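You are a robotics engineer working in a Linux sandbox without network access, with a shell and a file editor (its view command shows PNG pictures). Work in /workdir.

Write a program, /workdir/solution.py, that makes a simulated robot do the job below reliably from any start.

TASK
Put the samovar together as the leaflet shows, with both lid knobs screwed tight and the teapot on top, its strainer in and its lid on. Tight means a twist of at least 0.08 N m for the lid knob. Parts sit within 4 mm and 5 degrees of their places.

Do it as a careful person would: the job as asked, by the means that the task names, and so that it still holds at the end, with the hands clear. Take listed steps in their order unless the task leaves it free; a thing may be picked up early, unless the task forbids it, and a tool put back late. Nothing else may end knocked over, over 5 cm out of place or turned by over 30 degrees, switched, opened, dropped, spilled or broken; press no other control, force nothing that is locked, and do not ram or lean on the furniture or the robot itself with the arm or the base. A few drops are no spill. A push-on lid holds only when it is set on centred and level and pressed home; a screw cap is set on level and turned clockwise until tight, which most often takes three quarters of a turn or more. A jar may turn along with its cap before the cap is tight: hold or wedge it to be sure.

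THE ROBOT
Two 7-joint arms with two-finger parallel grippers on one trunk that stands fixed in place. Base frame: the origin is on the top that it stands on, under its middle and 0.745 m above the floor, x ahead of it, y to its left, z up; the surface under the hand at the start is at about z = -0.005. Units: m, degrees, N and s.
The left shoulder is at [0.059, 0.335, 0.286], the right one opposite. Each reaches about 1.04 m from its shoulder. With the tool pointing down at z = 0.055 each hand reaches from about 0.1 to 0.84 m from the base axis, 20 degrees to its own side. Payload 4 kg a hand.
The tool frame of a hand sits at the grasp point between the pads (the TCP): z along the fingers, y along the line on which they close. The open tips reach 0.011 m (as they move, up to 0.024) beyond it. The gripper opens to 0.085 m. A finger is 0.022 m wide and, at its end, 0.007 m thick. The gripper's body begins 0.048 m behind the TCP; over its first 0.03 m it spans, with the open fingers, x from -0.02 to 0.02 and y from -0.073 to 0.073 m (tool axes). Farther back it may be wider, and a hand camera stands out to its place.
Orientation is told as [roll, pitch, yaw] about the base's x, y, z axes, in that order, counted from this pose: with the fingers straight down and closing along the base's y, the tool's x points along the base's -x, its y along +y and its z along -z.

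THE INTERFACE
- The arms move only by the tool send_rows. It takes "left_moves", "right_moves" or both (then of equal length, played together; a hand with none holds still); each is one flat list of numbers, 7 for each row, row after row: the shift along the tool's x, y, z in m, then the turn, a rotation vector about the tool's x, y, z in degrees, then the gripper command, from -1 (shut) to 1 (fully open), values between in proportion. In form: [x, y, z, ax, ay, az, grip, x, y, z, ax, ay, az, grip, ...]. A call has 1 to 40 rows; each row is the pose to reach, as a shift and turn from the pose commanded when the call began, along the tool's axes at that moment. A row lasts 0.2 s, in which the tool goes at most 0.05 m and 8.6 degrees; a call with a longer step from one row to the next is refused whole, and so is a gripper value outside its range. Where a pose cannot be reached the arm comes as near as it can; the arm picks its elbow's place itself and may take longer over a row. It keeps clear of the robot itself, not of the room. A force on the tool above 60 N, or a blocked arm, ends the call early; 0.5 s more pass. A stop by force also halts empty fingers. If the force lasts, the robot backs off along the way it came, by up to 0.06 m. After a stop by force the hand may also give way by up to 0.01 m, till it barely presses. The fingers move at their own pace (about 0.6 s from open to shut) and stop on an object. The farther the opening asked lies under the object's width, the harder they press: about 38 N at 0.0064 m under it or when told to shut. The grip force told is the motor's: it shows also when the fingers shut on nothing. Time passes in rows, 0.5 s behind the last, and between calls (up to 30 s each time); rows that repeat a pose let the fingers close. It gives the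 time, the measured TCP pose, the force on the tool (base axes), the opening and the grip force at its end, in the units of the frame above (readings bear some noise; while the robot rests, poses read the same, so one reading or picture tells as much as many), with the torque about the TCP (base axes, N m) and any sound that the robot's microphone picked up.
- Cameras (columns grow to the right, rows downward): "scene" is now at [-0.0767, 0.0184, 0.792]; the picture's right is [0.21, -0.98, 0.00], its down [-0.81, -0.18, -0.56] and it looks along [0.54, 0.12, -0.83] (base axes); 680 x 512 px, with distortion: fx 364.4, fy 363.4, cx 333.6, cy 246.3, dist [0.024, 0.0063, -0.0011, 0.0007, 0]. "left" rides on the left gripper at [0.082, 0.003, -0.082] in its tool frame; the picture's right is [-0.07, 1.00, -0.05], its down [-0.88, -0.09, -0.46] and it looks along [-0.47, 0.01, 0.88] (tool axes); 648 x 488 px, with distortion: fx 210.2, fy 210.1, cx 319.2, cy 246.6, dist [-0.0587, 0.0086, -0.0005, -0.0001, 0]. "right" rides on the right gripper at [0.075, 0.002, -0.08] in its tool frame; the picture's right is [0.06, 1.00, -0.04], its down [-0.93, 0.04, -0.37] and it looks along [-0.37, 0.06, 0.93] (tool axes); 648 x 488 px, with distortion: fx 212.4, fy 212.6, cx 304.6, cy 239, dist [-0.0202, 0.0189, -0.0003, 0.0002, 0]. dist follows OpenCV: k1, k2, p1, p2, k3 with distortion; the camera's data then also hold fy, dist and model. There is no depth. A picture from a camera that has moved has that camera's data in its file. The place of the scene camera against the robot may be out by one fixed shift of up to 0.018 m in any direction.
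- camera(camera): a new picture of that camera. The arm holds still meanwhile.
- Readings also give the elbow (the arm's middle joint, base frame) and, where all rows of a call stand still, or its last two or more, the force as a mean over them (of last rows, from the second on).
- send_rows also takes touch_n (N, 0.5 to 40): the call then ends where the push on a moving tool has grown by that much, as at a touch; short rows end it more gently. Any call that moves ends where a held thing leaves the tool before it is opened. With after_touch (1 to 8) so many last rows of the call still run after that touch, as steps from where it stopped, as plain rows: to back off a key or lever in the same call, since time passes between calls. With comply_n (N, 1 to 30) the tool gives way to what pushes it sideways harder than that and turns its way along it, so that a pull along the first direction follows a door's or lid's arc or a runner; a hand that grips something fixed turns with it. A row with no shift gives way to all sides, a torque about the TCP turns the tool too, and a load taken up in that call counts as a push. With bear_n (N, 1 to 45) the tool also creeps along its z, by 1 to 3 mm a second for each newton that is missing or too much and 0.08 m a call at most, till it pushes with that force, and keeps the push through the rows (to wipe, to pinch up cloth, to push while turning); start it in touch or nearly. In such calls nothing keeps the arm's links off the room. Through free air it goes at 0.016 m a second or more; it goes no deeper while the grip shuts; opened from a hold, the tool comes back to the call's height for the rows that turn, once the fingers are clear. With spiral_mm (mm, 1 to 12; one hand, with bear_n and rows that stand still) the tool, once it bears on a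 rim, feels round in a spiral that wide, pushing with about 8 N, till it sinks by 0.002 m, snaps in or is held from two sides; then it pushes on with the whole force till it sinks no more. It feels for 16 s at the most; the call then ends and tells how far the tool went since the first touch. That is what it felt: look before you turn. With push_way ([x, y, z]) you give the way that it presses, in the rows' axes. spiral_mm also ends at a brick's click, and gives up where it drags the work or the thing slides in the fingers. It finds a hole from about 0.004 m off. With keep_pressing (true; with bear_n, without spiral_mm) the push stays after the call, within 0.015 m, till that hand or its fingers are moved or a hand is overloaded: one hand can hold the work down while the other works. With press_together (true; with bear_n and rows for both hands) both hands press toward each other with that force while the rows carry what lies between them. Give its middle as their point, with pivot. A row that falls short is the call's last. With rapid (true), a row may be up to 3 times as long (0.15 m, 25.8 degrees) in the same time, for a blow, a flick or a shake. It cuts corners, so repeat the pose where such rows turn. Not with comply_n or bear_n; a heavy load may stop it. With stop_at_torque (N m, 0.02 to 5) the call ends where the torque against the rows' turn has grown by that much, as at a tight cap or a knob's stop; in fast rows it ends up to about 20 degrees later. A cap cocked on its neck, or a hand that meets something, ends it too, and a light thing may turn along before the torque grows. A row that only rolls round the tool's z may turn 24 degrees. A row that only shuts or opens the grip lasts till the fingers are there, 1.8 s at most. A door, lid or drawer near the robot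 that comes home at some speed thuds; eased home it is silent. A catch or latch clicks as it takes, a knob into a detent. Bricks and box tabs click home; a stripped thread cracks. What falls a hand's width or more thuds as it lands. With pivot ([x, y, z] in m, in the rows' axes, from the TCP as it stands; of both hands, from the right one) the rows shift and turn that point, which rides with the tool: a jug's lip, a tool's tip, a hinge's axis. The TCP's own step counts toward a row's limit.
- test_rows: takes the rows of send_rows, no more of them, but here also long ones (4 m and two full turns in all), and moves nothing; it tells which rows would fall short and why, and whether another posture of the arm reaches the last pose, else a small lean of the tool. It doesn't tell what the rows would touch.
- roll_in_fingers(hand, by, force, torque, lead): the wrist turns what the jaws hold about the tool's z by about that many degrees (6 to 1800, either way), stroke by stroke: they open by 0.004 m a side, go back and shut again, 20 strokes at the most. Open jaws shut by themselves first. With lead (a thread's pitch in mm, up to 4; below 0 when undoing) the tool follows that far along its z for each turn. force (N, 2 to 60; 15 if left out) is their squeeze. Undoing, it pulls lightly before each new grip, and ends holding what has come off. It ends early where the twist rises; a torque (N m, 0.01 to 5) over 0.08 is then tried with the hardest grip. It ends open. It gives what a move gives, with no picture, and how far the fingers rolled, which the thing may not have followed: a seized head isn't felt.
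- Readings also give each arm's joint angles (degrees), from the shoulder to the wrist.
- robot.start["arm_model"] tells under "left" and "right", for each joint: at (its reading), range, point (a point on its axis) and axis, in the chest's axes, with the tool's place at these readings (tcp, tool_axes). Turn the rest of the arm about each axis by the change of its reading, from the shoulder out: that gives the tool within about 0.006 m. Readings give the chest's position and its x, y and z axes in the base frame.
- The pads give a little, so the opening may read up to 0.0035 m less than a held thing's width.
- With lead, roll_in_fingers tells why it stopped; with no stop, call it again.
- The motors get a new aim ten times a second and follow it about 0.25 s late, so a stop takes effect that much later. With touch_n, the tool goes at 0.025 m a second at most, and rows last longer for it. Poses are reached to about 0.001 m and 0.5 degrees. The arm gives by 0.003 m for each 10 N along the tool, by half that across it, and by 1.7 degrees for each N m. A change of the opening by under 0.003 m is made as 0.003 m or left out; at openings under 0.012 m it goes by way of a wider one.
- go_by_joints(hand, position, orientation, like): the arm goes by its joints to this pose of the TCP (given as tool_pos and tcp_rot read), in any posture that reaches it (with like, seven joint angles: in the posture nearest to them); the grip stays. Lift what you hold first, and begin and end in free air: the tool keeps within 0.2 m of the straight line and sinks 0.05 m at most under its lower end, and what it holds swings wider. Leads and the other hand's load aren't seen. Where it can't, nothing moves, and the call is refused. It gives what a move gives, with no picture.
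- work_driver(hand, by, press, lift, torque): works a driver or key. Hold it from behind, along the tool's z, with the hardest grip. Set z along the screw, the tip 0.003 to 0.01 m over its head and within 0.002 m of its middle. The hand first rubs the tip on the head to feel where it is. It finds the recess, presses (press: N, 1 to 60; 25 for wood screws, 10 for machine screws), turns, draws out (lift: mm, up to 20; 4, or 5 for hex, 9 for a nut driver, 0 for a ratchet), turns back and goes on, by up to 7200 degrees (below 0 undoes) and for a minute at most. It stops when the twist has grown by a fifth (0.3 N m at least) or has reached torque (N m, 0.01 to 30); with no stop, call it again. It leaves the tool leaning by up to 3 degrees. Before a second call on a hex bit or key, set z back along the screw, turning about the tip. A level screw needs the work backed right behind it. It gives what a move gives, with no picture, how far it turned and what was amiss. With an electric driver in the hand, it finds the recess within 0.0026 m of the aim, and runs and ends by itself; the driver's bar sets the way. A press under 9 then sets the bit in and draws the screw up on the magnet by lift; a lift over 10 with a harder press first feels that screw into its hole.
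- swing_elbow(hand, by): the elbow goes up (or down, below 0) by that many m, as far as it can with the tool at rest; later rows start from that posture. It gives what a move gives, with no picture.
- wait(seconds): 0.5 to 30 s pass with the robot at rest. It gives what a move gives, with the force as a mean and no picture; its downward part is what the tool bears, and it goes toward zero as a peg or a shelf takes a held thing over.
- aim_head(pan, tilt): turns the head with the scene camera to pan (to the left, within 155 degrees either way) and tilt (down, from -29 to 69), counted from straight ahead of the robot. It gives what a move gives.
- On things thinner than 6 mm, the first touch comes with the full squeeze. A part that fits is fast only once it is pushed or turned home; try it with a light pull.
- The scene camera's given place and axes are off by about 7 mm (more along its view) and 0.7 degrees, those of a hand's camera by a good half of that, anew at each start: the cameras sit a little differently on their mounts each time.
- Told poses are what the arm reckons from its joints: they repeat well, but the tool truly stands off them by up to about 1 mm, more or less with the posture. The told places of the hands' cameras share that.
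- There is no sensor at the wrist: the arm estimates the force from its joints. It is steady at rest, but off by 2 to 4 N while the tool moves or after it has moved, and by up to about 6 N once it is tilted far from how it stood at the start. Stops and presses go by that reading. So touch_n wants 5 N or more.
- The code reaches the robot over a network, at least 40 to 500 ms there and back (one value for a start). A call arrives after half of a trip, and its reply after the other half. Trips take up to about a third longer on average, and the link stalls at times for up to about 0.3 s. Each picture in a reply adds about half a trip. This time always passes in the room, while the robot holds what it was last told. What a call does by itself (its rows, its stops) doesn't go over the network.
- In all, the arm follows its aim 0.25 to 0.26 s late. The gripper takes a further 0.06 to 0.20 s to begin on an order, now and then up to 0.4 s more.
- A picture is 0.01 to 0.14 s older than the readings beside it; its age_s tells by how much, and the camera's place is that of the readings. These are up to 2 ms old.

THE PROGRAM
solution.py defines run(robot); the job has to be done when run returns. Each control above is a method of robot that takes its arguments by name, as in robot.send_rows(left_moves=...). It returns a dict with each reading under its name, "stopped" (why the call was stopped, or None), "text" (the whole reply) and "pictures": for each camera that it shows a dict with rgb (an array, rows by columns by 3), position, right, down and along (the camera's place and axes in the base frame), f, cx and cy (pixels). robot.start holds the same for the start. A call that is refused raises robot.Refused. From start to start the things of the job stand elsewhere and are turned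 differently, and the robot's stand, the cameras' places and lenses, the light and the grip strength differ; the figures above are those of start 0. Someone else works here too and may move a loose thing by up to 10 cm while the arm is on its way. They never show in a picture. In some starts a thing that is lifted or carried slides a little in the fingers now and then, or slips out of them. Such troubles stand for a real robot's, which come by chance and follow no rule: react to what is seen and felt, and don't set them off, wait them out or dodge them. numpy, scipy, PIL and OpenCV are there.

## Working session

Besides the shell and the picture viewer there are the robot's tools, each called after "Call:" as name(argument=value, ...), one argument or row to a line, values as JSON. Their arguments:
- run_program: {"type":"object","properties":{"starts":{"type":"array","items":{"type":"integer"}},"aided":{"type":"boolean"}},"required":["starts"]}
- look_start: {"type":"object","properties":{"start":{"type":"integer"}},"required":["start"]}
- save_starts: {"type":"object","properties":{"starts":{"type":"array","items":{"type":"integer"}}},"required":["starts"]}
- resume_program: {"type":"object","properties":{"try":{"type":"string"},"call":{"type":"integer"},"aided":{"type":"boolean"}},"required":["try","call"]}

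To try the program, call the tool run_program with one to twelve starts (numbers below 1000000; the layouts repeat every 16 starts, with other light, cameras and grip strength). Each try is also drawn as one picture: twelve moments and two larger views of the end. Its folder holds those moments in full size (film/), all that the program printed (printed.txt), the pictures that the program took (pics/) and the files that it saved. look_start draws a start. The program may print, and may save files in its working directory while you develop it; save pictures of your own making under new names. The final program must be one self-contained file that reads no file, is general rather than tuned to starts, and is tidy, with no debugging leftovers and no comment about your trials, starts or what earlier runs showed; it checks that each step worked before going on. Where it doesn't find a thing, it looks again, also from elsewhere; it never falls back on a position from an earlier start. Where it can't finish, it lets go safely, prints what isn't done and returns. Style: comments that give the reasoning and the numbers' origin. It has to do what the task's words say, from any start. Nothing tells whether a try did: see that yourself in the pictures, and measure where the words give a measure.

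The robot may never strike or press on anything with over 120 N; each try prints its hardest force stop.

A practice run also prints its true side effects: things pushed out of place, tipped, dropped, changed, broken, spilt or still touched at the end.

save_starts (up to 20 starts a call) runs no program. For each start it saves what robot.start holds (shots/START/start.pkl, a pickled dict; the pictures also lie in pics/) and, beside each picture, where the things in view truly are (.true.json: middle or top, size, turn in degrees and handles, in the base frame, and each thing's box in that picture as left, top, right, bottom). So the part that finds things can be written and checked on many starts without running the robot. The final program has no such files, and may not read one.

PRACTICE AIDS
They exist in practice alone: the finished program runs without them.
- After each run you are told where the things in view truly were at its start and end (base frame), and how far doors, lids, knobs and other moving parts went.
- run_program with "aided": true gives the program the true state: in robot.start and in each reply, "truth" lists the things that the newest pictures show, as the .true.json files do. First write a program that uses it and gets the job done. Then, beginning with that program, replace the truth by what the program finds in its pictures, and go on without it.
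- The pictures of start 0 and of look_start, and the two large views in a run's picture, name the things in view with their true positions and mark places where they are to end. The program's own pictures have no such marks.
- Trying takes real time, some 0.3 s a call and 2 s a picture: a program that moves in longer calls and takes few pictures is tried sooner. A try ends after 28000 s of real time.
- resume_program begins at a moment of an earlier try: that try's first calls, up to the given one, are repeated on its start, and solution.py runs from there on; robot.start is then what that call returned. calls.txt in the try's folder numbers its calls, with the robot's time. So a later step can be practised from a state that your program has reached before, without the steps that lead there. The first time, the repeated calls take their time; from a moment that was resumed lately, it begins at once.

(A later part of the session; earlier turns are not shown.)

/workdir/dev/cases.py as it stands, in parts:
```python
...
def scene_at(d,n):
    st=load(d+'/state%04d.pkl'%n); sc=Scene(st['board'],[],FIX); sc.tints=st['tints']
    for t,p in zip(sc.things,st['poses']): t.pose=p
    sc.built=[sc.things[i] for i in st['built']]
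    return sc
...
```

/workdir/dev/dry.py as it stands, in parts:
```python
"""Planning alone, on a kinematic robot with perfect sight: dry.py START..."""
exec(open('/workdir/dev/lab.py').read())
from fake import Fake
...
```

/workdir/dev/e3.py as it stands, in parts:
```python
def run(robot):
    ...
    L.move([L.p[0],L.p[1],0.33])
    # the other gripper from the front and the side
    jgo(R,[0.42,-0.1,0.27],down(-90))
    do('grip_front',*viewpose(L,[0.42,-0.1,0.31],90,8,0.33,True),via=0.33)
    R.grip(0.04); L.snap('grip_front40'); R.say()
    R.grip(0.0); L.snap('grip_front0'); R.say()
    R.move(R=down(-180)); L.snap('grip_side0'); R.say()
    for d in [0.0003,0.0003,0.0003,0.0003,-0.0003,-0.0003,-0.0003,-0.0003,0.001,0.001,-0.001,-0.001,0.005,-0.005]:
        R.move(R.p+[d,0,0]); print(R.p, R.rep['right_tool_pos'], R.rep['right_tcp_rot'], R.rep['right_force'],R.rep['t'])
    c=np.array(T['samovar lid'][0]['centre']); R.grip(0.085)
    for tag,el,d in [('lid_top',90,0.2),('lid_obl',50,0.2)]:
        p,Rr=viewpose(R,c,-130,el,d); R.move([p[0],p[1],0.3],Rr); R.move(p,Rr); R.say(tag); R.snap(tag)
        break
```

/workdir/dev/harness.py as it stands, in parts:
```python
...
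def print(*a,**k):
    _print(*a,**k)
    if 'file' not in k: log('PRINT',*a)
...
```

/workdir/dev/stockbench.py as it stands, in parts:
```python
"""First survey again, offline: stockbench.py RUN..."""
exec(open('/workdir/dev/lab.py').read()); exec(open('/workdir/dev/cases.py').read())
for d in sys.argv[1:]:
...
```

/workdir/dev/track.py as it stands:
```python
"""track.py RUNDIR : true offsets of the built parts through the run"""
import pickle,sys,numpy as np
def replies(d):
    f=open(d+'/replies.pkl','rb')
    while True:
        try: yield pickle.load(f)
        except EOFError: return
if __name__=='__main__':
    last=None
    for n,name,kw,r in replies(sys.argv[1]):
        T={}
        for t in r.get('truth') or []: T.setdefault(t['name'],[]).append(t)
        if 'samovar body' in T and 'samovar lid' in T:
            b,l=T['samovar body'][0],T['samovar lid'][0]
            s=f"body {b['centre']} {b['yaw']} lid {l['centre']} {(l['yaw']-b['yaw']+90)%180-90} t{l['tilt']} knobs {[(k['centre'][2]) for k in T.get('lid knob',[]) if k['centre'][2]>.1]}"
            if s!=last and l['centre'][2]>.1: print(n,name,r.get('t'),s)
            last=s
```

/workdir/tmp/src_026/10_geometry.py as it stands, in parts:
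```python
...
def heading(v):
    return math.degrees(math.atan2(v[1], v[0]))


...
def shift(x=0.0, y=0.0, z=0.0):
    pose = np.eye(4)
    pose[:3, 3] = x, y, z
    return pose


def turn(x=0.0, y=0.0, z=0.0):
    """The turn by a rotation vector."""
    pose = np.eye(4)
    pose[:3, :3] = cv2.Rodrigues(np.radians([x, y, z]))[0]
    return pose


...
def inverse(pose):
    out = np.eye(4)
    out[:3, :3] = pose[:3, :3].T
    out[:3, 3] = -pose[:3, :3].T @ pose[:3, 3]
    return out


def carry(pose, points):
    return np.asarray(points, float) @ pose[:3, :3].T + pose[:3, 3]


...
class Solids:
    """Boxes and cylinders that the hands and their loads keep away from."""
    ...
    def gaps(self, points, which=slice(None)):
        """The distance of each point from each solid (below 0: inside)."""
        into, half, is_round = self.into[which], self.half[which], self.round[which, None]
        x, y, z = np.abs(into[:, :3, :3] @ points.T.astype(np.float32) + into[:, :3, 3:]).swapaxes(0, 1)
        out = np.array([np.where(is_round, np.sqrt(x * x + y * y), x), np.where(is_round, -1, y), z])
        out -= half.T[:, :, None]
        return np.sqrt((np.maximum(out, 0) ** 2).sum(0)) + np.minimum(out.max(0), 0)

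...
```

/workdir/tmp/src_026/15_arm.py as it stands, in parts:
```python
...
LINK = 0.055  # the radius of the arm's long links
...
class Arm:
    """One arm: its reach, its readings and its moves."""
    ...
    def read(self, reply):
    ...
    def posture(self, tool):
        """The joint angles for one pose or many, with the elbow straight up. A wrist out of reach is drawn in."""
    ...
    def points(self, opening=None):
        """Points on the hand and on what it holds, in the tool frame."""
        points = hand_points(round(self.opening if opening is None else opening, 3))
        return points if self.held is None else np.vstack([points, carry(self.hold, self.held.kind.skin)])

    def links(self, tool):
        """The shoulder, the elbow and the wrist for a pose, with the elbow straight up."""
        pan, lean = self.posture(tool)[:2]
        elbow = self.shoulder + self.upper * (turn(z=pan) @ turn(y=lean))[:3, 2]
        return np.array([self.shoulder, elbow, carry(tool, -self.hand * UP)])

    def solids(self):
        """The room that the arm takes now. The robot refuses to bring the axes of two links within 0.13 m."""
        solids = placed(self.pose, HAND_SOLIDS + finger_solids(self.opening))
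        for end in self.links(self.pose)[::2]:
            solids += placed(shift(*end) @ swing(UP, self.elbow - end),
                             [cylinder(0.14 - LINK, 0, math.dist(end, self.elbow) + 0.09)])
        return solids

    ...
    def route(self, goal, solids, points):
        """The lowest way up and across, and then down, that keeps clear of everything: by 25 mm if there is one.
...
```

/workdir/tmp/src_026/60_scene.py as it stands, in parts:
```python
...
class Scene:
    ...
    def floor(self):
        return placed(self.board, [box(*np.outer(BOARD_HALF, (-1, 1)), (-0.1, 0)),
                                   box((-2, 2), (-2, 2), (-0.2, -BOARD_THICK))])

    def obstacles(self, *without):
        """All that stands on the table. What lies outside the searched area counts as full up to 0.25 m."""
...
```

```bash
cd /workdir && cat src/00* src/10_geometry.py src/25_parts.py 2>/dev/null; cat dev/harness.py | head -150
```

```text
import collections
import copy
import functools
import itertools
import math

import cv2
import numpy as np
from scipy import ndimage
from scipy.optimize import least_squares
from scipy.spatial.transform import Rotation


class Trouble(Exception):
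    """A step did not go as planned; the text says what was seen or felt."""


# --------------------------------------------------------------------------------------
# Geometry. Lengths are in m, angles in degrees, and a pose is a 4 x 4 matrix.
# --------------------------------------------------------------------------------------

UP = np.array([0.0, 0.0, 1.0])
FINGERS_DOWN = np.diag([-1.0, 1.0, -1.0, 1.0])  # the tool at roll, pitch and yaw 0


def unit(v):
    return np.asarray(v, float) / (np.linalg.norm(v, axis=-1, keepdims=True) + 1e-12)


def wrap(angle, period=360.0):
    return (angle + period / 2) % period - period / 2


def heading(v):
    return math.degrees(math.atan2(v[1], v[0]))


def angle_between(a, b):
    return math.degrees(math.acos(np.clip(unit(a) @ unit(b), -1, 1)))


def shift(x=0.0, y=0.0, z=0.0):
    pose = np.eye(4)
    pose[:3, 3] = x, y, z
    return pose


def turn(x=0.0, y=0.0, z=0.0):
    """The turn by a rotation vector."""
    pose = np.eye(4)
    pose[:3, :3] = cv2.Rodrigues(np.radians([x, y, z]))[0]
    return pose


def turn_of(pose):
    return Rotation.from_matrix(pose[:3, :3]).as_rotvec(degrees=True)


def inverse(pose):
    out = np.eye(4)
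    out[:3, :3] = pose[:3, :3].T
    out[:3, 3] = -pose[:3, :3].T @ pose[:3, 3]
    return out


def carry(pose, points):
    return np.asarray(points, float) @ pose[:3, :3].T + pose[:3, 3]


def moved_to(pose, place):
    out = pose.copy()
    out[:3, 3] = place
    return out


def swing(a, b):
    """The shortest turn that takes direction a to direction b."""
    axis = np.cross(a, b)
    if np.linalg.norm(axis) < 1e-9:
        axis = np.cross(a, np.eye(3)[np.argmin(np.abs(a))])
    return turn(*unit(axis) * angle_between(a, b))


def distance(a, b):
    return float(np.linalg.norm(a[:3, 3] - b[:3, 3]))


def angle_apart(a, b):
    return math.degrees(math.acos(np.clip((np.sum(a[:3, :3] * b[:3, :3]) - 1) / 2, -1, 1)))


def tilt_of(pose):
    return angle_between(pose[:3, 2], UP)


def levelled(pose):
    return shift(*pose[:3, 3]) @ turn(z=heading(pose[:, 0]))


def circle(radius, z=0.0, count=24):
    a = np.arange(count) * 2 * np.pi / count
    return np.stack([radius * np.cos(a), radius * np.sin(a), np.full(count, z)], 1)


def between(a, b, step, step_turn=7.5):
    """Poses from a (left out) to b, in steps no longer than those given."""
    rotation = turn_of(inverse(a) @ b)
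    count = max(1, math.ceil(max(distance(a, b) / step, np.linalg.norm(rotation) / step_turn)))
    return [moved_to(a @ turn(*rotation * s), a[:3, 3] * (1 - s) + b[:3, 3] * s)
            for s in np.arange(1, count + 1) / count]


class Solids:
    """Boxes and cylinders that the hands and their loads keep away from."""

    def __init__(self, solids):
        self.into = np.array([inverse(pose) for pose, _, _ in solids], np.float32)
        self.half = np.array([half for _, half, _ in solids], np.float32)
        self.round = np.array([is_round for _, _, is_round in solids])

    def gaps(self, points, which=slice(None)):
        """The distance of each point from each solid (below 0: inside)."""
        into, half, is_round = self.into[which], self.half[which], self.round[which, None]
        x, y, z = np.abs(into[:, :3, :3] @ points.T.astype(np.float32) + into[:, :3, 3:]).swapaxes(0, 1)
        out = np.array([np.where(is_round, np.sqrt(x * x + y * y), x), np.where(is_round, -1, y), z])
        out -= half.T[:, :, None]
        return np.sqrt((np.maximum(out, 0) ** 2).sum(0)) + np.minimum(out.max(0), 0)

    def gap(self, points):
        """The least of these distances; exact up to 6 cm."""
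        middle = points.mean(0, keepdims=True)
        near = self.gaps(middle)[:, 0] < np.linalg.norm(points - middle, axis=1).max() + 0.06
        return min(0.06, float(self.gaps(points, near).min())) if near.any() else 0.06


def box(x, y, z):
    """A box, given by its two bounds along each axis."""
    bounds = np.array([x, y, z], float)
    return shift(*bounds.mean(1)), np.abs(bounds[:, 1] - bounds[:, 0]) / 2, False


def cylinder(radius, z0, z1, x=0.0, y=0.0):
    return shift(x, y, (z0 + z1) / 2), np.array([radius, radius, abs(z1 - z0) / 2]), True


def placed(pose, solids):
    return [(pose @ own, half, is_round) for own, half, is_round in solids]


def skin(solids, spacing):
    """Points on the surfaces of solids."""
    points = []
    for pose, half, is_round in solids:
        ticks = [np.linspace(-h, h, math.ceil(2 * h / spacing) + 1) for h in half]
        if is_round:
            count = max(8, math.ceil(2 * np.pi * half[0] / spacing))
            local = np.vstack([circle(half[0], z, count) for z in ticks[2]])
        else:
            local = np.stack(np.meshgrid(*ticks), -1).reshape(-1, 3)
            local = local[(np.abs(local) >= half - 1e-9).any(1)]
        points.append(carry(pose, local))
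    return np.vstack(points)


class Kind:
    """A kind of thing. Its frame lies in the middle of its foot, with z along its axis.

    core, marks: its turned shapes. The marks are those that show how a round core is turned.
    solids: the room that it takes. period: the turn after which it looks the same (0: any).
    colour: bounds on lightness, red over green and green over blue, as logarithms against the board's.
    tilts: the turns about its x at which it can lie still.
    grips: the grasps that are firm enough to set it on. spare_grips: others that do to turn it over.
    least: the likeness that it needs in close views. Chance gives up to 0.3, the rims of other round things 0.5.
    """

    def __init__(self, name, core, solids, colour, marks=(), period=0, tilts=(0,), grips=(), spare_grips=(),
                 tone=None, least=0.4):
        self.name, self.solids, self.colour, self.period, self.least = name, solids, colour, period, least
        self.grips, self.all_grips = grips, [*grips, *spare_grips]
        self.shape, self.core = Shape([*core, *marks], tone), Shape(core, tone)
        self.marks = marks and Shape(marks)
        self.skin = self.shape.corners[::3, :3]
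        self.middle = UP * self.shape.corners[:, 2].max() / 2
        self.radius = np.linalg.norm(self.skin - self.middle, axis=1).max()
        self.rests = []  # with the middle over the origin
        for tilt in tilts:
            rest = turn(x=tilt) @ shift(*-self.middle)
            self.rests.append(shift(z=-carry(rest, self.shape.corners[:, :3])[:, 2].min()) @ rest if tilt else shift())

    def stances(self, rest):
        """The turns about the vertical in which a search has to try one of the rests."""
        if 5 < tilt_of(rest) < 175:
            return [turn(z=yaw) @ rest for yaw in range(0, 360, 24)]
        return [turn(z=yaw) @ rest for yaw in range(0, self.period if self.period and not self.marks else 1, 30)]


class Thing:
    """A thing of some kind, and where it is believed to be."""

    def __init__(self, kind, pose=None):
        self.kind, self.pose = kind, pose
        self.views = []  # the close views taken since it was last moved
        self.misses = []  # where it was last seen from close by, then where it has been looked for in vain
        self.tries = []  # the arms and tool poses that have gone for it; if it is still there, they did not do

    @property
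    def middle(self):
        return carry(self.pose, self.kind.middle)

    def hides(self, points, eye):
        points, eye = carry(inverse(self.pose), points), carry(inverse(self.pose), eye)
        way = self.kind.middle - eye
        hidden = way @ way - (unit(points - eye) @ way) ** 2 < self.kind.radius ** 2  # the rays that come near it
        if hidden.any():
            hidden[hidden.nonzero()] = self.kind.shape.hides(points[hidden], eye)
        return hidden

    def lost(self):
        """Forgets where the thing is, and gives the trouble to raise."""
        self.misses.append(self.middle)
        self.pose, self.views = None, []
        return Trouble(f"the {self.kind.name} is not where it was")


Grasp = collections.namedtuple("Grasp", "pose width cost")


def grip(z, width, yaws=range(0, 360, 15), tilts=range(-165, 181, 15), aside=0.0, depth=0.005, cost=0.0):
    """Ways to pinch a thing across its axis at height z, with the finger tips `depth` beyond that place.

    Slanted pads may also take it off their middle, which keeps their lower corners off the table.
    """
    return [Grasp(turn(z=yaw) @ shift(0, aside, z) @ turn(y=tilt) @ FINGERS_DOWN
                  @ shift(off, 0, depth - tip_reach(width)), width, cost + 500 * abs(off))
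            for yaw in yaws for tilt in tilts for off in ((0, -0.004, 0.004) if 30 <= tilt % 90 <= 60 else (0,))]


def ring(x, z):
    """One of the four rings of the tap handle's bow."""
    return lathe((4, -3), (8.2, -3), (8.2, 3), (4, 3), (4, -3), (8.2, -3), pose=shift(x, 0, z) @ turn(x=90))


PALE = (-0.9, 2.0), (0.07, 0.4), (0.06, 0.55)
BLACK = (-2.0, -0.2), (0.05, 0.33), (0.03, 0.35)
GOLDEN = (-1.0, 0.6), (0.2, 0.6), (0.3, 1.5)
RED = (-1.5, 0.6), (0.42, 2.0), (-0.5, 1.5)

COCK = lathe((0, 65), (11.1, 65), (11.1, 92.3), (8.3, 92.3), (6.2, 89.3), (6.2, 67), (0, 67), pose=shift(y=-0.1213))
PINS = [lathe((0, 9), (2.3, 9), (2.3, 21.7), (0, 21.7), pose=shift(x)) for x in (0.062, -0.062)]
SOCKET, STUDS = Shape([COCK]), [(pin[0][0, 3], Shape([pin])) for pin in PINS]

BODY = Kind("body",
            [lathe((35, 15), (35, 45), (70, 60), (77, 80), (81, 110), (84.5, 154), (86.4, 154), (86.4, 159.3),
                   (82.7, 159.3), (74.2, 67), (0, 67))],
            [cylinder(0.087, 0.08, 0.16), cylinder(0.077, 0.052, 0.08), cylinder(0.048, 0, 0.052),
             box((-0.061, 0.061), (-0.061, 0.061), (0, 0.021)),
             box((-0.12, 0.12), (-0.032, 0.032), (0.115, 0.147)), box((-0.006, 0.006), (-0.157, 0), (0.055, 0.087)),
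             cylinder(0.0115, 0.065, 0.0925, y=-0.1213)], PALE, period=360,
            marks=[*rod((112, -29, 139, 7.5), (112, 29, 139, 7.5)), *rod((-112, -29, 139, 7.5), (-112, 29, 139, 7.5)),
                   *rod((0, -78, 80, 6), (0, -112, 80, 6)),
                   *rod((0, -130, 80, 4.5), (0, -147.5, 78, 4.5), (0, -152.5, 56, 4.5)),
                   COCK])
LID = Kind("lid", [lathe((0, 0), (80, 0), (80, 7), (87.7, 7), (87.7, 10.5), (23.8, 11), (23.8, 35), (0, 35))],
           [cylinder(0.088, 0, 0.011), cylinder(0.024, 0, 0.036), *(cylinder(0.0025, 0, 0.022, x) for x, _ in STUDS)],
           PALE, period=180, marks=PINS,
           grips=grip(0.026, 0.048, tilts=range(-30, 31, 10), depth=0.007))
CROWN = Kind("crown",
             [lathe((25, 20), (25, 0), (28, 0), (28, 17.6), (46, 30.6), (46, 49.5), (43.6, 49.5), (42.6, 35),
                    (20, 33.5), (20, 20))],
             [cylinder(0.028, 0, 0.02), cylinder(0.04, 0.02, 0.034), cylinder(0.046, 0.026, 0.034)]
             + [wall for yaw in range(0, 360, 30)
                for wall in placed(turn(z=yaw), [box((0.043, 0.046), (-0.012, 0.012), (0.034, 0.05))])],
             PALE, tilts=(0, 60, 90, 180), least=0.53,
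             grips=grip(0.044, 0.0045, tilts=(-10, 0, 10), aside=0.0445, depth=0.0065),
             spare_grips=grip(0.0455, 0.0045, tilts=(-60, -45, -30, 30, 45, 60), aside=0.0445, cost=10)
             + grip(0.006, 0.056, tilts=range(105, 256, 15), cost=20))
TEAPOT = Kind("teapot",
              [lathe((0, 0), (28.6, 0), (35.5, 10), (41.9, 20), (45.7, 31), (44.6, 42), (39.3, 52), (27.4, 62),
                     (27.4, 71.6), (24.9, 71.6), (24.9, 60), (40, 30), (0, 4))],
              [cylinder(0.046, 0, 0.05), cylinder(0.038, 0, 0.057), cylinder(0.028, 0, 0.072),
               box((-0.078, 0.078), (-0.007, 0.007), (0.022, 0.0615)),
               box((-0.078, -0.056), (-0.007, 0.007), (0.06, 0.064)), box((0.065, 0.078), (-0.007, 0.007), (0.06, 0.068))],
              RED, period=360, tilts=(0, 57),
              marks=[*rod((40, 0, 27.6, 7), (58.5, 0, 39.2, 7), (74.4, 0, 66.3, 3.6)),
                     *rod((-36, 0, 53.5, 4), (-63, 0, 60, 4), (-73.6, 0, 45.7, 4), (-61, 0, 29, 4), (-42, 0, 26, 4))],
              grips=grip(0.068, 0.0555, [*range(-60, 61, 15), *range(120, 241, 15)], (-15, -8, 0, 8, 15), depth=0.0055),
              spare_grips=grip(0.068, 0.0555, tilts=range(-60, 61, 12), depth=0.002, cost=10))
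STRAINER = Kind("strainer",
                [lathe((0, 0), (18.8, 0), (22.6, 30), (27, 30), (27, 38.5), (21.5, 38.5), (16.7, 2), (0, 2))],
                [cylinder(0.022, 0, 0.03), cylinder(0.027, 0.03, 0.039)], PALE, tilts=(0, 75, 180), least=0.5,
                grips=grip(0.036, 0.0535, tilts=range(-30, 31, 15), depth=0.0055),
                spare_grips=grip(0.034, 0.0535, tilts=(-90, -75, -60, -45, 45, 60, 75, 90))
                + grip(0.008, 0.0415, tilts=range(105, 256, 15), cost=10))
TEAPOT_LID = Kind("teapot lid",
                  [lathe((0, 0), (19, 0), (19, 7), (28, 8.7), (19, 12.3), (6.1, 15.4), (7.3, 27), (6.1, 28.5),
                         (0, 28.5))],
                  [cylinder(0.028, 0, 0.013), cylinder(0.0075, 0, 0.029)], RED, tilts=(0, 50, 138),
                  grips=grip(0.024, 0.0145, tilts=range(-60, 61, 15)), spare_grips=grip(0.0087, 0.056, cost=20))
TAP = Kind("tap handle",
           [lathe((0, 0), (5.6, 0), (6, 19), (10.4, 19), (10.4, 22.5), (3, 22.5), (3, 27)),
            ring(0, 0.035), ring(0, 0.055), ring(0.011, 0.045), ring(-0.011, 0.045)],
           [cylinder(0.006, 0, 0.027), cylinder(0.0105, 0.019, 0.023),
            box((-0.0082, 0.0082), (-0.003, 0.003), (0.027, 0.063)),
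            box((-0.0195, 0.0195), (-0.003, 0.003), (0.037, 0.053))],
           GOLDEN, period=180, tilts=(0, 100), tone=(0, 1, -1),
           grips=grip(0.048, 0.006, yaws=(0, 180), tilts=range(-40, 41, 10))
           + grip(0.045, 0.0385, yaws=(90, 270), tilts=range(-45, 46, 15), depth=0.012, cost=15),
           spare_grips=grip(0.021, 0.021, yaws=(90, 270), tilts=range(-130, 131, 5), cost=20))
KNOB = Kind("lid knob",
            [lathe((0, 8), (3.1, 8), (3.1, 0), (9.3, 0), (9.3, 2), (7.6, 8.5), (12.4, 15.2), (12.4, 25), (9.7, 28.7),
                   (0, 29.5))],
            [cylinder(0.0125, 0, 0.03)], BLACK, tilts=(0, 90, 180), tone=(0, -0.3, -0.3),
            grips=grip(0.02, 0.025, tilts=(0,)),
            spare_grips=grip(0.02, 0.025, tilts=range(15, 360, 15))
            + grip(0.0165, 0.025, tilts=(-150, -135, -120, 120, 135, 150)))
BLOCK = Kind("wooden block", [lathe((0, 0), (25, 0), (25, 20), (6.5, 20), (6.5, 1), (0, 1))],
             [cylinder(0.025, 0, 0.02)], GOLDEN)
# The leaflet leans back by 30 degrees. It is known by its edges and by the rules between its ten panels.
LEAFLET = Kind("leaflet",
               [bar for x in (-210, -123, -41, 41, 123, 210) for bar in rod((x, 0, 0, 0.3), (x, 153, 265, 0.3))]
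               + [bar for y, z in ((0, 0), (72, 125), (140, 243), (153, 265))
                  for bar in rod((-210, y, z, 0.3), (210, y, z, 0.3))],
               placed(turn(x=-30), [box((-0.225, 0.225), (-0.008, 0.1), (0, 0.32))])
               + [box((-0.225, 0.225), (0.07, 0.2), (0, 0.13))], PALE, period=360)

# ---- development harness (not part of the final program) ----
import pickle, time, base64, zlib, traceback
np.set_printoptions(precision=4, suppress=True, linewidth=200)
_LOG=open('log.txt','w'); _CALLS=open('replies.pkl','wb'); _S=dict(n=0,t=0.0,truth={},job=None,depth=0,pics=0)
NAMES={'body':'samovar body','lid':'samovar lid','teapot':'dotted teapot','crown':'samovar crown','strainer':'tea strainer','leaflet':'samovar leaflet'}
def log(*a): print(f"{_S['n']:4d} {_S['t']:6.1f}"+' '*_S['depth'],*a,file=_LOG,flush=True)
_print=print
def print(*a,**k):
    _print(*a,**k)
    if 'file' not in k: log('PRINT',*a)
def _true_pose(t):
    p=shift(*t['centre'])@turn(z=t['yaw'])@turn(y=-t['tilt'])@shift(z=-t['size'][2]/2)
    return p@shift(y={'samovar body':0.0355,'samovar leaflet':-0.0965}.get(t['name'],0))
def err(kind,P):
    ts=_S['truth'].get(NAMES.get(kind.name,kind.name))
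    if P is None: return 'None'
    if not ts: return f'{carry(P,kind.middle)} tilt {tilt_of(P):.1f}'
    mid=lambda t:carry(_true_pose(t),kind.middle)
    t=min(ts,key=lambda t:np.linalg.norm(mid(t)-carry(P,kind.middle)))
    return f"err{((carry(P,kind.middle)-mid(t))*1000).round(1)} tilt {tilt_of(P):.1f}/{t['tilt']}"+(f" yaw {wrap(heading(P[:,0])-t['yaw'],kind.period):.1f}" if kind.period else '')
class Logged:
    def __init__(s,robot):
        s.r=robot; s.Refused=robot.Refused; s.start=robot.start; s.note('start',{},robot.start)
    def note(s,name,kw,r):
        slim={k:v for k,v in r.items() if k!='pictures'}
        slim['pictures']={c:{**p,'rgb':cv2.imencode('.png',np.asarray(p['rgb'],np.uint8),[cv2.IMWRITE_PNG_COMPRESSION,1])[1]} for c,p in (r.get('pictures') or {}).items()}
        pickle.dump((_S['n'],name,kw,slim),_CALLS); _CALLS.flush(); _S['t']=r.get('t',_S['t'])
        seen={}
        for t in r.get('truth') or []: seen.setdefault(t['name'],[]).append(t)
        if name=='camera': _S['truth'].update(seen)
        if r.get('stopped') or r.get('heard'): log('!',name,(r.get('stopped') or '')[:150],r.get('heard') or '',r.get('fingers rolled',''))
    def __getattr__(s,name):
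        def call(**kw):
            _S['n']+=1; key=next((k for k in kw if k.endswith('_moves')),None); forced=False
            if name=='send_rows' and _S.get('drop') and len(kw[key])>7*7:
                rows=np.reshape(kw[key],(-1,7)); k=int(_S['rng'].integers(1,max(2,min(len(rows)-4,24)))); rows=rows[:k+4]; rows[k:,6]=1
                kw[key]=rows.ravel().tolist(); _S['drop']=False; forced=True
            r=getattr(s.r,name)(**kw)
            if forced: r={**r,'stopped':'practice drop'}
            s.note(name,kw,r); return r
        return call
def _state(j):
    ix=lambda t:j.scene.things.index(t)
    return dict(n=_S['n'],mounts=j.mounts,board=j.scene.board,tints=j.scene.tints,poses=[t.pose for t in j.scene.things],built=[ix(t) for t in j.built],tight=[ix(t) for t in getattr(j,'tight',[])],
                busy=j.busy and j.busy.name,arms=[(a.aim,a.asked,a.held and ix(a.held),a.hold,a.width) for a in j.arms])
def _restore(j,st):
    j.mounts=st['mounts']; sc=Scene(st['board'],[],j.fixtures()); sc.tints=st['tints']; j.scene=sc; j.seats=seats_of(sc)
    for t,p in zip(sc.things,st['poses']): t.pose=p
    j.built=[sc.things[i] for i in st['built']]; j.tight={sc.things[i] for i in st['tight']};
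    for t in j.built[:-1]: t.views=[collections.namedtuple('V','camera')('old')]
    j.busy=next((a for a in j.arms if a.name==st['busy']),None)
    for a,(aim,asked,held,hold,width) in zip(j.arms,st['arms']): a.aim,a.asked,a.held,a.hold,a.width=aim,asked,held and sc.things[held],hold,width
    _S['n']=st['n']
def _word(x):
    if isinstance(x,Arm): return x.name
    if isinstance(x,Thing): return x.kind.name
    if isinstance(x,Grasp): return f'grasp(w{x.width} tilt {lean_of(x.pose):.0f})'
    if isinstance(x,Plan): return f'plan({x.worth:.0f} {x.arm.name} {_word(x.grasp)} to {x.goal[:3,3].round(3)} tilt {tilt_of(x.goal):.0f})'
    if isinstance(x,Push): return f'push({x.arm.name} lean {lean_of(x.first):.0f} by {(x.last-x.first)[:3,3].round(3)})'
    if isinstance(x,(tuple,list)): return ' '.join(map(_word,x))
    if isinstance(x,(float,np.floating)): return f'{x:.4f}'
    return str(x) if isinstance(x,(bool,int,str,np.bool_)) else ''
_lk=likeness
def likeness(*a,**k):
    _S['like']=_lk(*a,**k); return _S['like']
def _trace(name,after=None):
    f=getattr(Job,name,None)
    if f is None: return
    def g(j,*a,**k):
        if name =='advance': pickle.dump(_state(j),open(f"state{_S['n']:04d}.pkl",'wb')); log('==',name,_word(a))
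        t0=time.process_time(); _S['like']=-1; pre=a[0].hold if name=='check_hold' else None
        try: r=f(j,*a,**k)
        except Trouble as e: log(name,_word(a),'TROUBLE',e,'like %.2f'%_S['like']); raise
        if name not in('advance',): log(name,_word(a),'->',_word(r),after(j,*a,**({'pre':pre} if pre is not None else {})) if after else '',f'[{time.process_time()-t0:.0f}s]'*(time.process_time()-t0>3))
        return r
    setattr(Job,name,g)
_q=lambda a:f'q{(a.joints*a.signs).round().astype(int)} F{np.array(a.reply[a.name+"_force"])}'
_trace('advance'); _trace('push'); _trace('prepare'); _trace('recover'); _trace('note_fall',lambda j,t,p:f'at {p[:3,3]}'); _trace('seek',lambda j,t:err(t.kind,t.pose)+' like %.2f'%_S['like'])
_trace('get_bearings',lambda j:''.join(f'\n      {t.kind.name} {err(t.kind,t.pose)}' for t in j.scene.things))
_trace('study',lambda j,a,t:err(t.kind,t.pose)+f' at {t.middle.round(3)}'+' like %.2f'%_lk(t.views,t.kind.shape,t.pose,j.scene.others(t)))
_trace('level',lambda j,t,v:err(t.kind,t.pose)+' like %.2f'%_S['like'])
def _offs(j): return ' '.join('%s:%.1f/%.1f'%(t.kind.name[:3],1000*math.hypot(*o[:2,3]),heading(o[:,0])) for t in j.built for o in [inverse(j.due(t))@t.pose])
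_trace('study_seat',lambda j,a,p:'base '+err(j.seats[p].base.kind,j.seats[p].base.pose))
_trace('inspect',lambda j,a,p:_offs(j))
_pa=Scene.pin_askew
def _pin(s,t,v,*a):
    r=_pa(s,t,v,*a); log('pin_askew',t.kind.name,r,err(t.kind,t.pose),'like %.2f'%_lk(v,t.kind.shape,t.pose,s.others(t))); return r
Scene.pin_askew=_pin
_st=still_there
def still_there(v,t,o):
    r=_st(v,t,o); P=fit([v],t.kind.shape,t.pose,shift(*t.middle),SEATED,o); log('still_there',t.kind.name,r,'%.1f mm like %.2f'%(1000*distance(P,t.pose),_lk([v],t.kind.shape,P,o))); return r
_trace('close_on',lambda j,a,t,g:f'{a.opening} '+_q(a))
_trace('check_hold',lambda j,a,pre:err(a.held.kind,a.pose@a.hold)+' like %.2f'%_S['like']+f' moved {((carry(a.hold,a.held.kind.middle)-carry(pre,a.held.kind.middle))*1000).round(1)} {turn_of(a.hold@inverse(pre)).round(1)}')
_trace('lower',lambda j,a,g,h:f'off {((a.pose@a.hold-g)[:2,3]*1000).round(1)} '+_q(a))
_trace('screw',lambda j,a,*r:_q(a)+f' z {a.pose[2,3]:.4f}')
_pick=Job.pick
def _p(j,a,*r): _pick(j,a,*r); j.look(a); log('REF',a.name,a.held.kind.name,a.hold.round(5).tolist().__repr__().replace(' ',''))
Job.pick=_p
_bring=Job.bring
def _b(j,a,t):
    name=a.held.kind.name; done=_S.setdefault('dropped',collections.Counter())
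    _S['drop']=done[name]<1+(name=='lid knob') and _S['rng'].random()<DROPS.get(name,0); done[name]+=_S['drop']
    try: _bring(j,a,t)
    finally: _S['drop']=False
Job.bring=_b
_nm=Job.next_move
def _n(j,p):
    if p.kind in (KNOB,TAP) and tilt_of(p.pose)>45 and p.views and not hasattr(p,'pushed'):
        p.pushed=True
        if _S['rng'].random()<DROPS.get('push',0):
            for s in sorted(free_slides(j.scene,p),key=lambda s:math.dist(p.middle+s,j.scene.body.middle))[:12]:
                u=push_for(j.scene,[j.busy],p,s)
                if u: log('practice push',s,p.middle); return u,False
    return _nm(j,p)
Job.next_move=_n
_trace('run_down',lambda j,a:_q(a))
_run=run
def run(robot):
    t0=time.time(); robot=Logged(robot); _S['rng']=np.random.default_rng(int(np.asarray(robot.start['pictures']['scene']['rgb'],np.int64).sum()))
    if RESUME:
        Job.get_bearings=lambda j:_restore(j,pickle.loads(zlib.decompress(base64.b64decode(RESUME))))
    try: _run(robot)
    except Exception: log(traceback.format_exc()); _print(traceback.format_exc()[-600:])
    log('END real %.0f s, cpu %.0f s'%(time.time()-t0,time.process_time()))
```

```bash
cd /workdir && grep -n "" runs/026_start259/log.txt | grep -v " level " | awk -F: '$1>0' | tail -40 | cut -c1-200; cat dev/lab.py dev/cases.py
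```

```text
192: 391  779.3 study right crown ->  err[0.7 0.2 0.3] tilt 0.1/0 at [0.398 0.095 0.025] like 0.76 
193: 391  779.3 prepare crown -> plan(115 right grasp(w0.0045 tilt 0) to [ 0.414 -0.059  0.164] tilt 0) True  
194: 394  782.7 still_there crown True 0.5 mm like 0.80
195: 396  786.2 still_there crown True 0.2 mm like 0.78
196: 397  787.9 close_on right crown grasp(w0.0045 tilt 0) ->  0.0047 q[ 44  51  11  75 -10  55 -53] F[ 1.3 -0.3  0.8] 
197: 398  787.9 REF right crown [[-0.25882,0.96593,0.0,-0.00027],[0.96593,0.25882,0.0,-0.0445],[0.0,0.0,-1.0,0.06212],[0.0,0.0,0.0,1.0]]
198: 401  793.6 check_hold right ->  err[-1.1  0.6 -0.3] tilt 0.1/0 like 0.74 moved [0.1 0.3 0.3] [-0.1 -0.   0.1] 
199: 404  800.1 lower right  0.0340 -> -0.0004 off [-0.2  0.1] q[ 40  20 -10  98   4  62  22] F[ 0.6 -0.5  0.8] 
200: 406  803.1 == advance crown
206: 410  808.8 pin_askew crown True err[0.5 0.7 0.3] tilt 1.3/0 like 0.79
208: 410  808.8 inspect right crown ->  tap:0.9/-0.6 lid:1.0/0.2 lid:0.4/-0.0 lid:0.3/0.0 cro:0.6/0.0 
209: 410  808.8 == advance teapot
210: 414  815.6 pin_askew teapot False err[-50.3   4.1   2.3] tilt 0.3/0 yaw -0.6 like 0.32
211: 414  815.6 study right teapot TROUBLE the teapot is not where it was like 0.32
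212: 414  815.6 prepare teapot TROUBLE the teapot is not where it was like 0.32
213: 414  815.6 advance teapot TROUBLE the teapot is not where it was like 0.32
214: 414  815.6 PRINT Trouble: the teapot is not where it was.
215: 414  815.6 recover  ->   
216: 414  815.6 == advance teapot
217: 421  826.4 seek teapot ->  err[ 0.2 -0.1  1.8] tilt 0.5/0 yaw -0.5 like 0.54 
224: 425  835.5 study_seat right teapot ->  base err[0.3 0.8 0.5] tilt 0.0/0 
225: 430  844.5 study right teapot ->  err[ 0.4 -0.   1.2] tilt 0.3/0 yaw -0.4 at [0.293 0.045 0.037] like 0.57 
226: 430  844.5 prepare teapot -> plan(109 right grasp(w0.0555 tilt 8) to [ 0.414 -0.059  0.198] tilt 0) True  
227: 432  847.8 still_there teapot True 0.2 mm like 0.53
228: 434  851.1 still_there teapot True 0.4 mm like 0.56
229: 435  853.2 close_on right teapot grasp(w0.0555 tilt 8) ->  0.0568 q[  93   43  -46  104   29   49 -102] F[ 0.8 -0.3  1. ] 
230: 436  853.2 REF right teapot [[0.95653,0.2563,-0.13917,0.00954],[0.25882,-0.96593,0.0,0.0],[-0.13443,-0.03602,-0.99027,0.08152],[0.0,0.0,0.0,1.0]]
231: 437  854.9 advance teapot TROUBLE the right arm has no free way to [ 0.41 -0.06  0.31] like -1.00
232: 437  854.9 PRINT Trouble: the right arm has no free way to [ 0.41 -0.06  0.31].
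233: 439  858.2 recover  TROUBLE the right arm has no free way to [0.29 0.05 0.13] like -1.00
234: 439  858.2 PRINT Trouble: the right arm has no free way to [0.29 0.05 0.13].
235: 441  860.9 recover  TROUBLE the right arm has no free way to [0.29 0.05 0.13] like -1.00
236: 441  860.9 PRINT Trouble: the right arm has no free way to [0.29 0.05 0.13].
237: 443  863.6 recover  TROUBLE the right arm has no free way to [0.29 0.05 0.13] like -1.00
238: 443  863.6 PRINT Trouble: the right arm has no free way to [0.29 0.05 0.13].
239: 443  863.6 PRINT Trouble: the hand could not be got free.
240: 445  866.2 recover  TROUBLE the right arm has no free way to [0.29 0.05 0.13] like -1.00
241: 445  866.2 PRINT Trouble: the right arm has no free way to [0.29 0.05 0.13].
242: 445  866.2 PRINT Not done: teapot, strainer, teapot lid.
243: 445  866.2 END real 1596 s, cpu 94 s
"""Offline bench: loads the sources as one module."""
import glob,sys,pickle,time,types,os
sys.path.insert(0,'/workdir/dev')
for _f in sorted(glob.glob('/workdir/src/*.py')): exec(compile(open(_f).read(),_f,'exec'))
from tools import sheet,truth,load
np.set_printoptions(precision=4,suppress=True,linewidth=170)
def tool_of(r,n):
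    p=shift(*r[n+'_tool_pos']); p[:3,:3]=Rotation.from_euler('xyz',r[n+'_tcp_rot'],degrees=True).as_matrix(); return p@FINGERS_DOWN
def view_of(f,mounts=None):
    c=load(f); n=c.get('cam')
    if n is None:
        n=min(('left','right'),key=lambda h:np.linalg.norm(np.array(c['read'][h+'_tool_pos'])-c['position']))
    m=(mounts or {}).get(n,np.eye(4))
    v=View(n,c,m) if n=='scene' else View(n,c,m,tool_of(c['read'],n),c['read'][n+'_gripper_width'])
    v.truth=c.get('truth'); v.file=f; v.read=c.get('read'); return v
def survey_of(n,mounts=None): return [view_of(f,mounts) for f in sorted(glob.glob(f'/workdir/data/s{n}/v*.pkl'))]
def true_pose(t):
    p=shift(*t['centre'])@turn(z=t['yaw'])@turn(y=-t['tilt'])@shift(z=-t['size'][2]/2)
    if t['name']=='samovar body': p=p@shift(y=0.0355)
    return p
def cal(n): return load(f'/workdir/data/cal{n}.pkl')
def crop(v,centre,size,px=400,marks=(),gamma=0.75,upright=True):
    """A virtual camera from the same eye, aimed at centre."""
    z=unit(centre-v.eye); x=unit(np.cross(z,UP)) if abs(z[2])<0.97 and upright else unit(np.cross(v.pose[:3,1],z)); y=np.cross(z,x)
    t=(np.arange(px)-px/2+.5)*size/px; P=centre+t[None,:,None]*x+t[:,None,None]*y
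    im=cv2.remap(v.rgb,v.project(P).astype(np.float32),None,cv2.INTER_CUBIC)
    im=np.ascontiguousarray((255*(im.clip(0,255)/255.)**gamma).astype(np.uint8)[:,:,::-1]); d=np.linalg.norm(centre-v.eye)
    for pts,col in marks:
        q=pts-v.eye; q=q/(q@z)[:,None]*d
        for a,b in zip(q@x/size*px+px/2-.5,q@y/size*px+px/2-.5): cv2.circle(im,(int(a*16),int(b*16)),14,col,-1,cv2.LINE_AA,4)
    return im
def truths(V):
    T={(t['name'],tuple(t['centre'])):t for v in V for t in v.truth or []}; d={}
    for k in sorted(T): d.setdefault(k[0],[]).append(T[k])
    return d
NAMES={'body':'samovar body','lid':'samovar lid','teapot':'dotted teapot','crown':'samovar crown','strainer':'tea strainer','leaflet':'samovar leaflet'}
def error(kind,P,T):
    ts=T[NAMES.get(kind.name,kind.name)]; off=shift(y=-0.0965*(kind.name=='leaflet'))
    mid=lambda t:carry(true_pose(t)@off,kind.middle)
    t=min(ts,key=lambda t:np.linalg.norm(mid(t)-carry(P,kind.middle)))
    return (carry(P,kind.middle)-mid(t))*1000,tilt_of(P)-t['tilt'],wrap(heading(P[:,0])-t['yaw'],kind.period) if kind.period else 0
from track import replies
def run_views(d,want=None):
    """call number -> View, for a try's folder"""
    st=load(sorted(glob.glob(d+'/state*.pkl'))[0]); out={}; last=None
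    for n,name,kw,r in replies(d):
        if 'left_tool_pos' in r: last=r
        if name=='camera' and (want is None or n in want):
            c=kw['camera']; p=dict(r['pictures'][c]); p['rgb']=cv2.imdecode(p['rgb'],1)
            v=View(c,p,st['mounts'][c]) if c=='scene' else View(c,p,st['mounts'][c],tool_of(last,c),last[c+'_gripper_width'])
            v.truth=r.get('truth'); out[n]=v
    return out
KINDS={k.name:k for k in (BODY,LID,CROWN,TEAPOT,STRAINER,TEAPOT_LID,TAP,KNOB,BLOCK,LEAFLET)}
"""exec after lab.py: recorded seek / study steps."""
import re
def steps(d,what):
    """(state call, first call, last call, thing name, line)"""
    out=[]; st=0; prev=0
    for l in open(d+'/log.txt'):
        m=re.match(r' *(\d+) +[\d.]+ +(.*)',l)
        if not m: continue
        n,rest=int(m.group(1)),m.group(2)
        if rest.startswith('== advance'): st=prev=n
        if rest.startswith(what+' '):
            out.append((st,prev,n,re.search(r'(teapot lid|tap handle|lid knob|strainer|teapot|crown|lid|body)',rest).group(1),rest.strip()))
        if re.match('seek|study|inspect|study_seat',rest): prev=n
    return out
FIX=[box((-0.15,0.02),(-0.06,0.06),(-0.1,1)),box((-0.15,0.09),(-0.06,0.06),(-0.1,0.14))]
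for x,y,z in((0.059,0.335,0.286),(0.059,-0.335,0.286)):
    FIX+=[cylinder(0.048,-0.1,z,x,y),cylinder(0.085,z-0.09,z+0.06,x,y),box((x-0.057,x+0.057),(y-0.057,y+0.057),(-0.1,0.004))]
def scene_at(d,n):
    st=load(d+'/state%04d.pkl'%n); sc=Scene(st['board'],[],FIX); sc.tints=st['tints']
    for t,p in zip(sc.things,st['poses']): t.pose=p
    sc.built=[sc.things[i] for i in st['built']]
    return sc
def thing_of(sc,name):
    c=[t for t in sc.things if t.kind.name==name]
    return min(c,key=lambda t:(t.pose is not None)+2*(t in sc.built))
def true_of(sc,thing,V):
    ts=None
    for v in V: ts=[t for t in v.truth or [] if t['name']==NAMES.get(thing.kind.name,thing.kind.name)] or ts
    if not ts: return None
    twin=[t for t in sc.things if t.kind is thing.kind and t is not thing and t.pose is not None]
    return true_pose(max(ts,key=lambda t:math.dist(t['centre'],twin[0].middle) if twin else 0))
def show(V,kind,poses,path,size=0.16,px=260,cols=5,centre=None):
    c=carry(poses[0],kind.middle) if centre is None else centre
    ims=[crop(v,c,size,px,[(outline(v,kind.shape,P)[0][::2],col) for P,col in zip(poses,((0,255,0),(0,0,255),(255,128,0))) if P is not None]) for v in V]
    sheet(ims,path,cols,[v.camera for v in V])
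```

```bash
cd /workdir && export OMP_NUM_THREADS=1 OPENBLAS_NUM_THREADS=1 && cat > tmp/a259.py <<'E'
exec(open('/workdir/dev/lab.py').read()); exec(open('/workdir/dev/cases.py').read())
d='runs/026_start259'
R={n:(name,kw,r) for n,name,kw,r in replies(d)}
for n in range(430,446):
    name,kw,r=R[n]
    if 'right_tool_pos' in r: print(n,name,r['right_tool_pos'],r['right_tcp_rot'],r['right_joint angles'],r.get('stopped'),{k:v for k,v in kw.items() if 'moves' not in k})
rob=types.SimpleNamespace(start=R[0][2])
sc=scene_at(d,414)
for t in sc.things: print(t.kind.name,None if t.pose is None else t.middle)
a=Arm(rob,'right'); b=Arm(rob,'left')
for n in (435,437,439,441):
    a.read(R[n][2]); b.read(R[n][2]); print(n,a.posture(a.pose),a.joints*a.signs)
E
python3 tmp/a259.py
```

```text
431 send_rows [0.286, 0.0524, 0.1426] [-0.2, -8.2, -43.4] [97.1, 37.9, 51.0, 100.1, -24.4, 57.5, 98.0] None {}
433 send_rows [0.2923, 0.0466, 0.0833] [-0.2, -8.2, -43.3] [93.4, 42.8, 46.6, 104.0, -29.1, 48.9, 101.8] None {'touch_n': 10}
435 send_rows [0.2922, 0.0467, 0.0832] [-0.2, -8.2, -43.3] [93.3, 42.8, 46.5, 104.0, -29.1, 48.9, 101.8] None {}
437 send_rows [0.2918, 0.0462, 0.1286] [-0.2, -8.1, -43.3] [95.6, 38.7, 50.1, 101.6, -25.4, 55.0, 99.8] None {}
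438 send_rows [0.2921, 0.0461, 0.1282] [-0.2, -8.2, -43.3] [95.5, 38.7, 50.0, 101.6, -25.4, 55.0, 99.8] None {}
439 send_rows [0.2835, 0.0552, 0.2235] [-0.2, -8.2, -43.3] [99.7, 31.6, 54.3, 92.7, -18.2, 69.2, 93.8] None {}
440 send_rows [0.2834, 0.0551, 0.2232] [-0.2, -8.2, -43.3] [99.7, 31.6, 54.3, 92.7, -18.2, 69.2, 93.7] None {}
441 send_rows [0.2828, 0.0548, 0.2684] [-0.2, -8.2, -43.3] [100.7, 29.1, 56.2, 87.6, -16.1, 76.1, 92.6] None {}
442 send_rows [0.2829, 0.0549, 0.268] [-0.2, -8.2, -43.3] [100.7, 29.1, 56.2, 87.7, -16.1, 76.1, 92.6] None {}
443 send_rows [0.283, 0.0553, 0.3138] [-0.2, -8.2, -43.3] [100.8, 27.2, 57.4, 81.4, -14.5, 83.5, 91.9] None {}
444 send_rows [0.2831, 0.0553, 0.3134] [-0.2, -8.2, -43.3] [100.8, 27.2, 57.3, 81.5, -14.5, 83.4, 91.8] None {}
445 send_rows [0.2831, 0.055, 0.3581] [-0.2, -8.2, -43.3] [99.4, 25.7, 56.6, 74.4, -13.0, 90.8, 90.9] None {}
body [ 0.4146 -0.0598  0.0802]
leaflet [ 0.5169 -0.3432  0.1231]
lid [ 0.4138 -0.0593  0.1711]
teapot None
crown [ 0.4143 -0.0592  0.1883]
wooden block [0.4361 0.1348 0.0109]
teapot lid [0.1408 0.2721 0.0067]
strainer [ 0.5726 -0.1248  0.0203]
tap handle [0.4908 0.0353 0.1051]
lid knob [ 0.3651 -0.0204  0.1779]
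lid knob [ 0.4622 -0.0984  0.1779]
435 [ 63.7975  36.034    0.     102.8019 -11.1641  44.3298 -64.6747] [  93.3   42.8  -46.5  104.    29.1   48.9 -101.8]
437 [ 63.7504  31.4597   0.     100.4189  -9.8878  51.1234 -66.5185] [ 95.6  38.7 -50.1 101.6  25.4  55.  -99.8]
439 [ 65.2421  24.7361   0.      91.3637  -8.3815  66.9376 -67.9507] [ 99.7  31.6 -54.3  92.7  18.2  69.2 -93.8]
441 [ 65.3007  22.3266   0.      86.3133  -8.0039  74.3294 -69.0198] [100.7  29.1 -56.2  87.6  16.1  76.1 -92.6]
```

```bash
cd /workdir && export OMP_NUM_THREADS=1 OPENBLAS_NUM_THREADS=1 && cat >> tmp/a259.py <<'E'
print('----')
a.read(R[437][2]); b.read(R[437][2]); a.aim=a.pose
a.neighbour=b.solids()
a.held=sc.teapot; a.hold=np.array([[0.95653,0.2563,-0.13917,0.00954],[0.25882,-0.96593,0.0,0.0],[-0.13443,-0.03602,-0.99027,0.08152],[0.0,0.0,0.0,1.0]])
sol=a.neighbour+sc.floor()+sc.obstacles(a.held)
S=Solids(sol); P=a.points()
def why(tool):
    sh,el,wr=a.links(tool); ax=np.vstack([np.linspace((sh+el)/2,el,7),np.linspace(el,wr,9)])
    g=S.gaps(carry(tool,P)).min(1); h=S.gaps(ax).min(1)-LINK
    return 'hand %d %.4f %s; link %d %.4f %s'%(g.argmin(),g.min(),sol[g.argmin()][0][:3,3],h.argmin(),h.min(),sol[h.argmin()][0][:3,3])
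goal=shift(0.414,-0.059,0.198+0.032)@turn(z=heading(sc.body.pose[:,0]))@inverse(a.hold)
print(len(a.neighbour),goal[:3,3],a.posture(goal))
for z in np.arange(0,0.4,0.06): print(z,why(shift(z=z)@a.aim))
for z in np.arange(0,0.2,0.06): print(z,why(shift(z=z)@goal))
try: print(len(a.route(goal,S,P)[0]))
except Trouble as e: print(e)
E
python3 tmp/a259.py | sed -n '/----/,$p'
```

```text
----
19 [ 0.4123 -0.0582  0.3121] [  42.7726   16.5344    0.       86.4857   -7.6479   73.9443 -111.3021]
0.0 hand 31 0.0024 [ 0.4146 -0.0598  0.1205]; link 27 0.0681 [ 0.059 -0.335  0.271]
0.06 hand 35 -0.0150 [ 0.4146 -0.0598  0.1315]; link 27 0.0740 [ 0.059 -0.335  0.271]
0.12 hand 35 0.0223 [ 0.4146 -0.0598  0.1315]; link 27 0.0790 [ 0.059 -0.335  0.271]
0.18 hand 66 0.0649 [ 0.3651 -0.0204  0.1786]; link 27 0.0822 [ 0.059 -0.335  0.271]
0.24 hand 66 0.1085 [ 0.3651 -0.0204  0.1786]; link 27 0.0835 [ 0.059 -0.335  0.271]
0.3 hand 18 0.1107 [0.2594 0.4663 0.6908]; link 27 0.0827 [ 0.059 -0.335  0.271]
0.36 hand 18 0.0949 [0.2594 0.4663 0.6908]; link 27 0.0788 [ 0.059 -0.335  0.271]
0.0 hand 53 0.0216 [ 0.3796 -0.0313  0.2055]; link 27 0.0866 [ 0.059 -0.335  0.271]
0.06 hand 53 0.0777 [ 0.3796 -0.0313  0.2055]; link 27 0.0878 [ 0.059 -0.335  0.271]
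0.12 hand 53 0.1372 [ 0.3796 -0.0313  0.2055]; link 27 0.0873 [ 0.059 -0.335  0.271]
0.18 hand 53 0.1970 [ 0.3796 -0.0313  0.2055]; link 27 0.0846 [ 0.059 -0.335  0.271]
the right arm has no free way to [ 0.41 -0.06  0.31]
```

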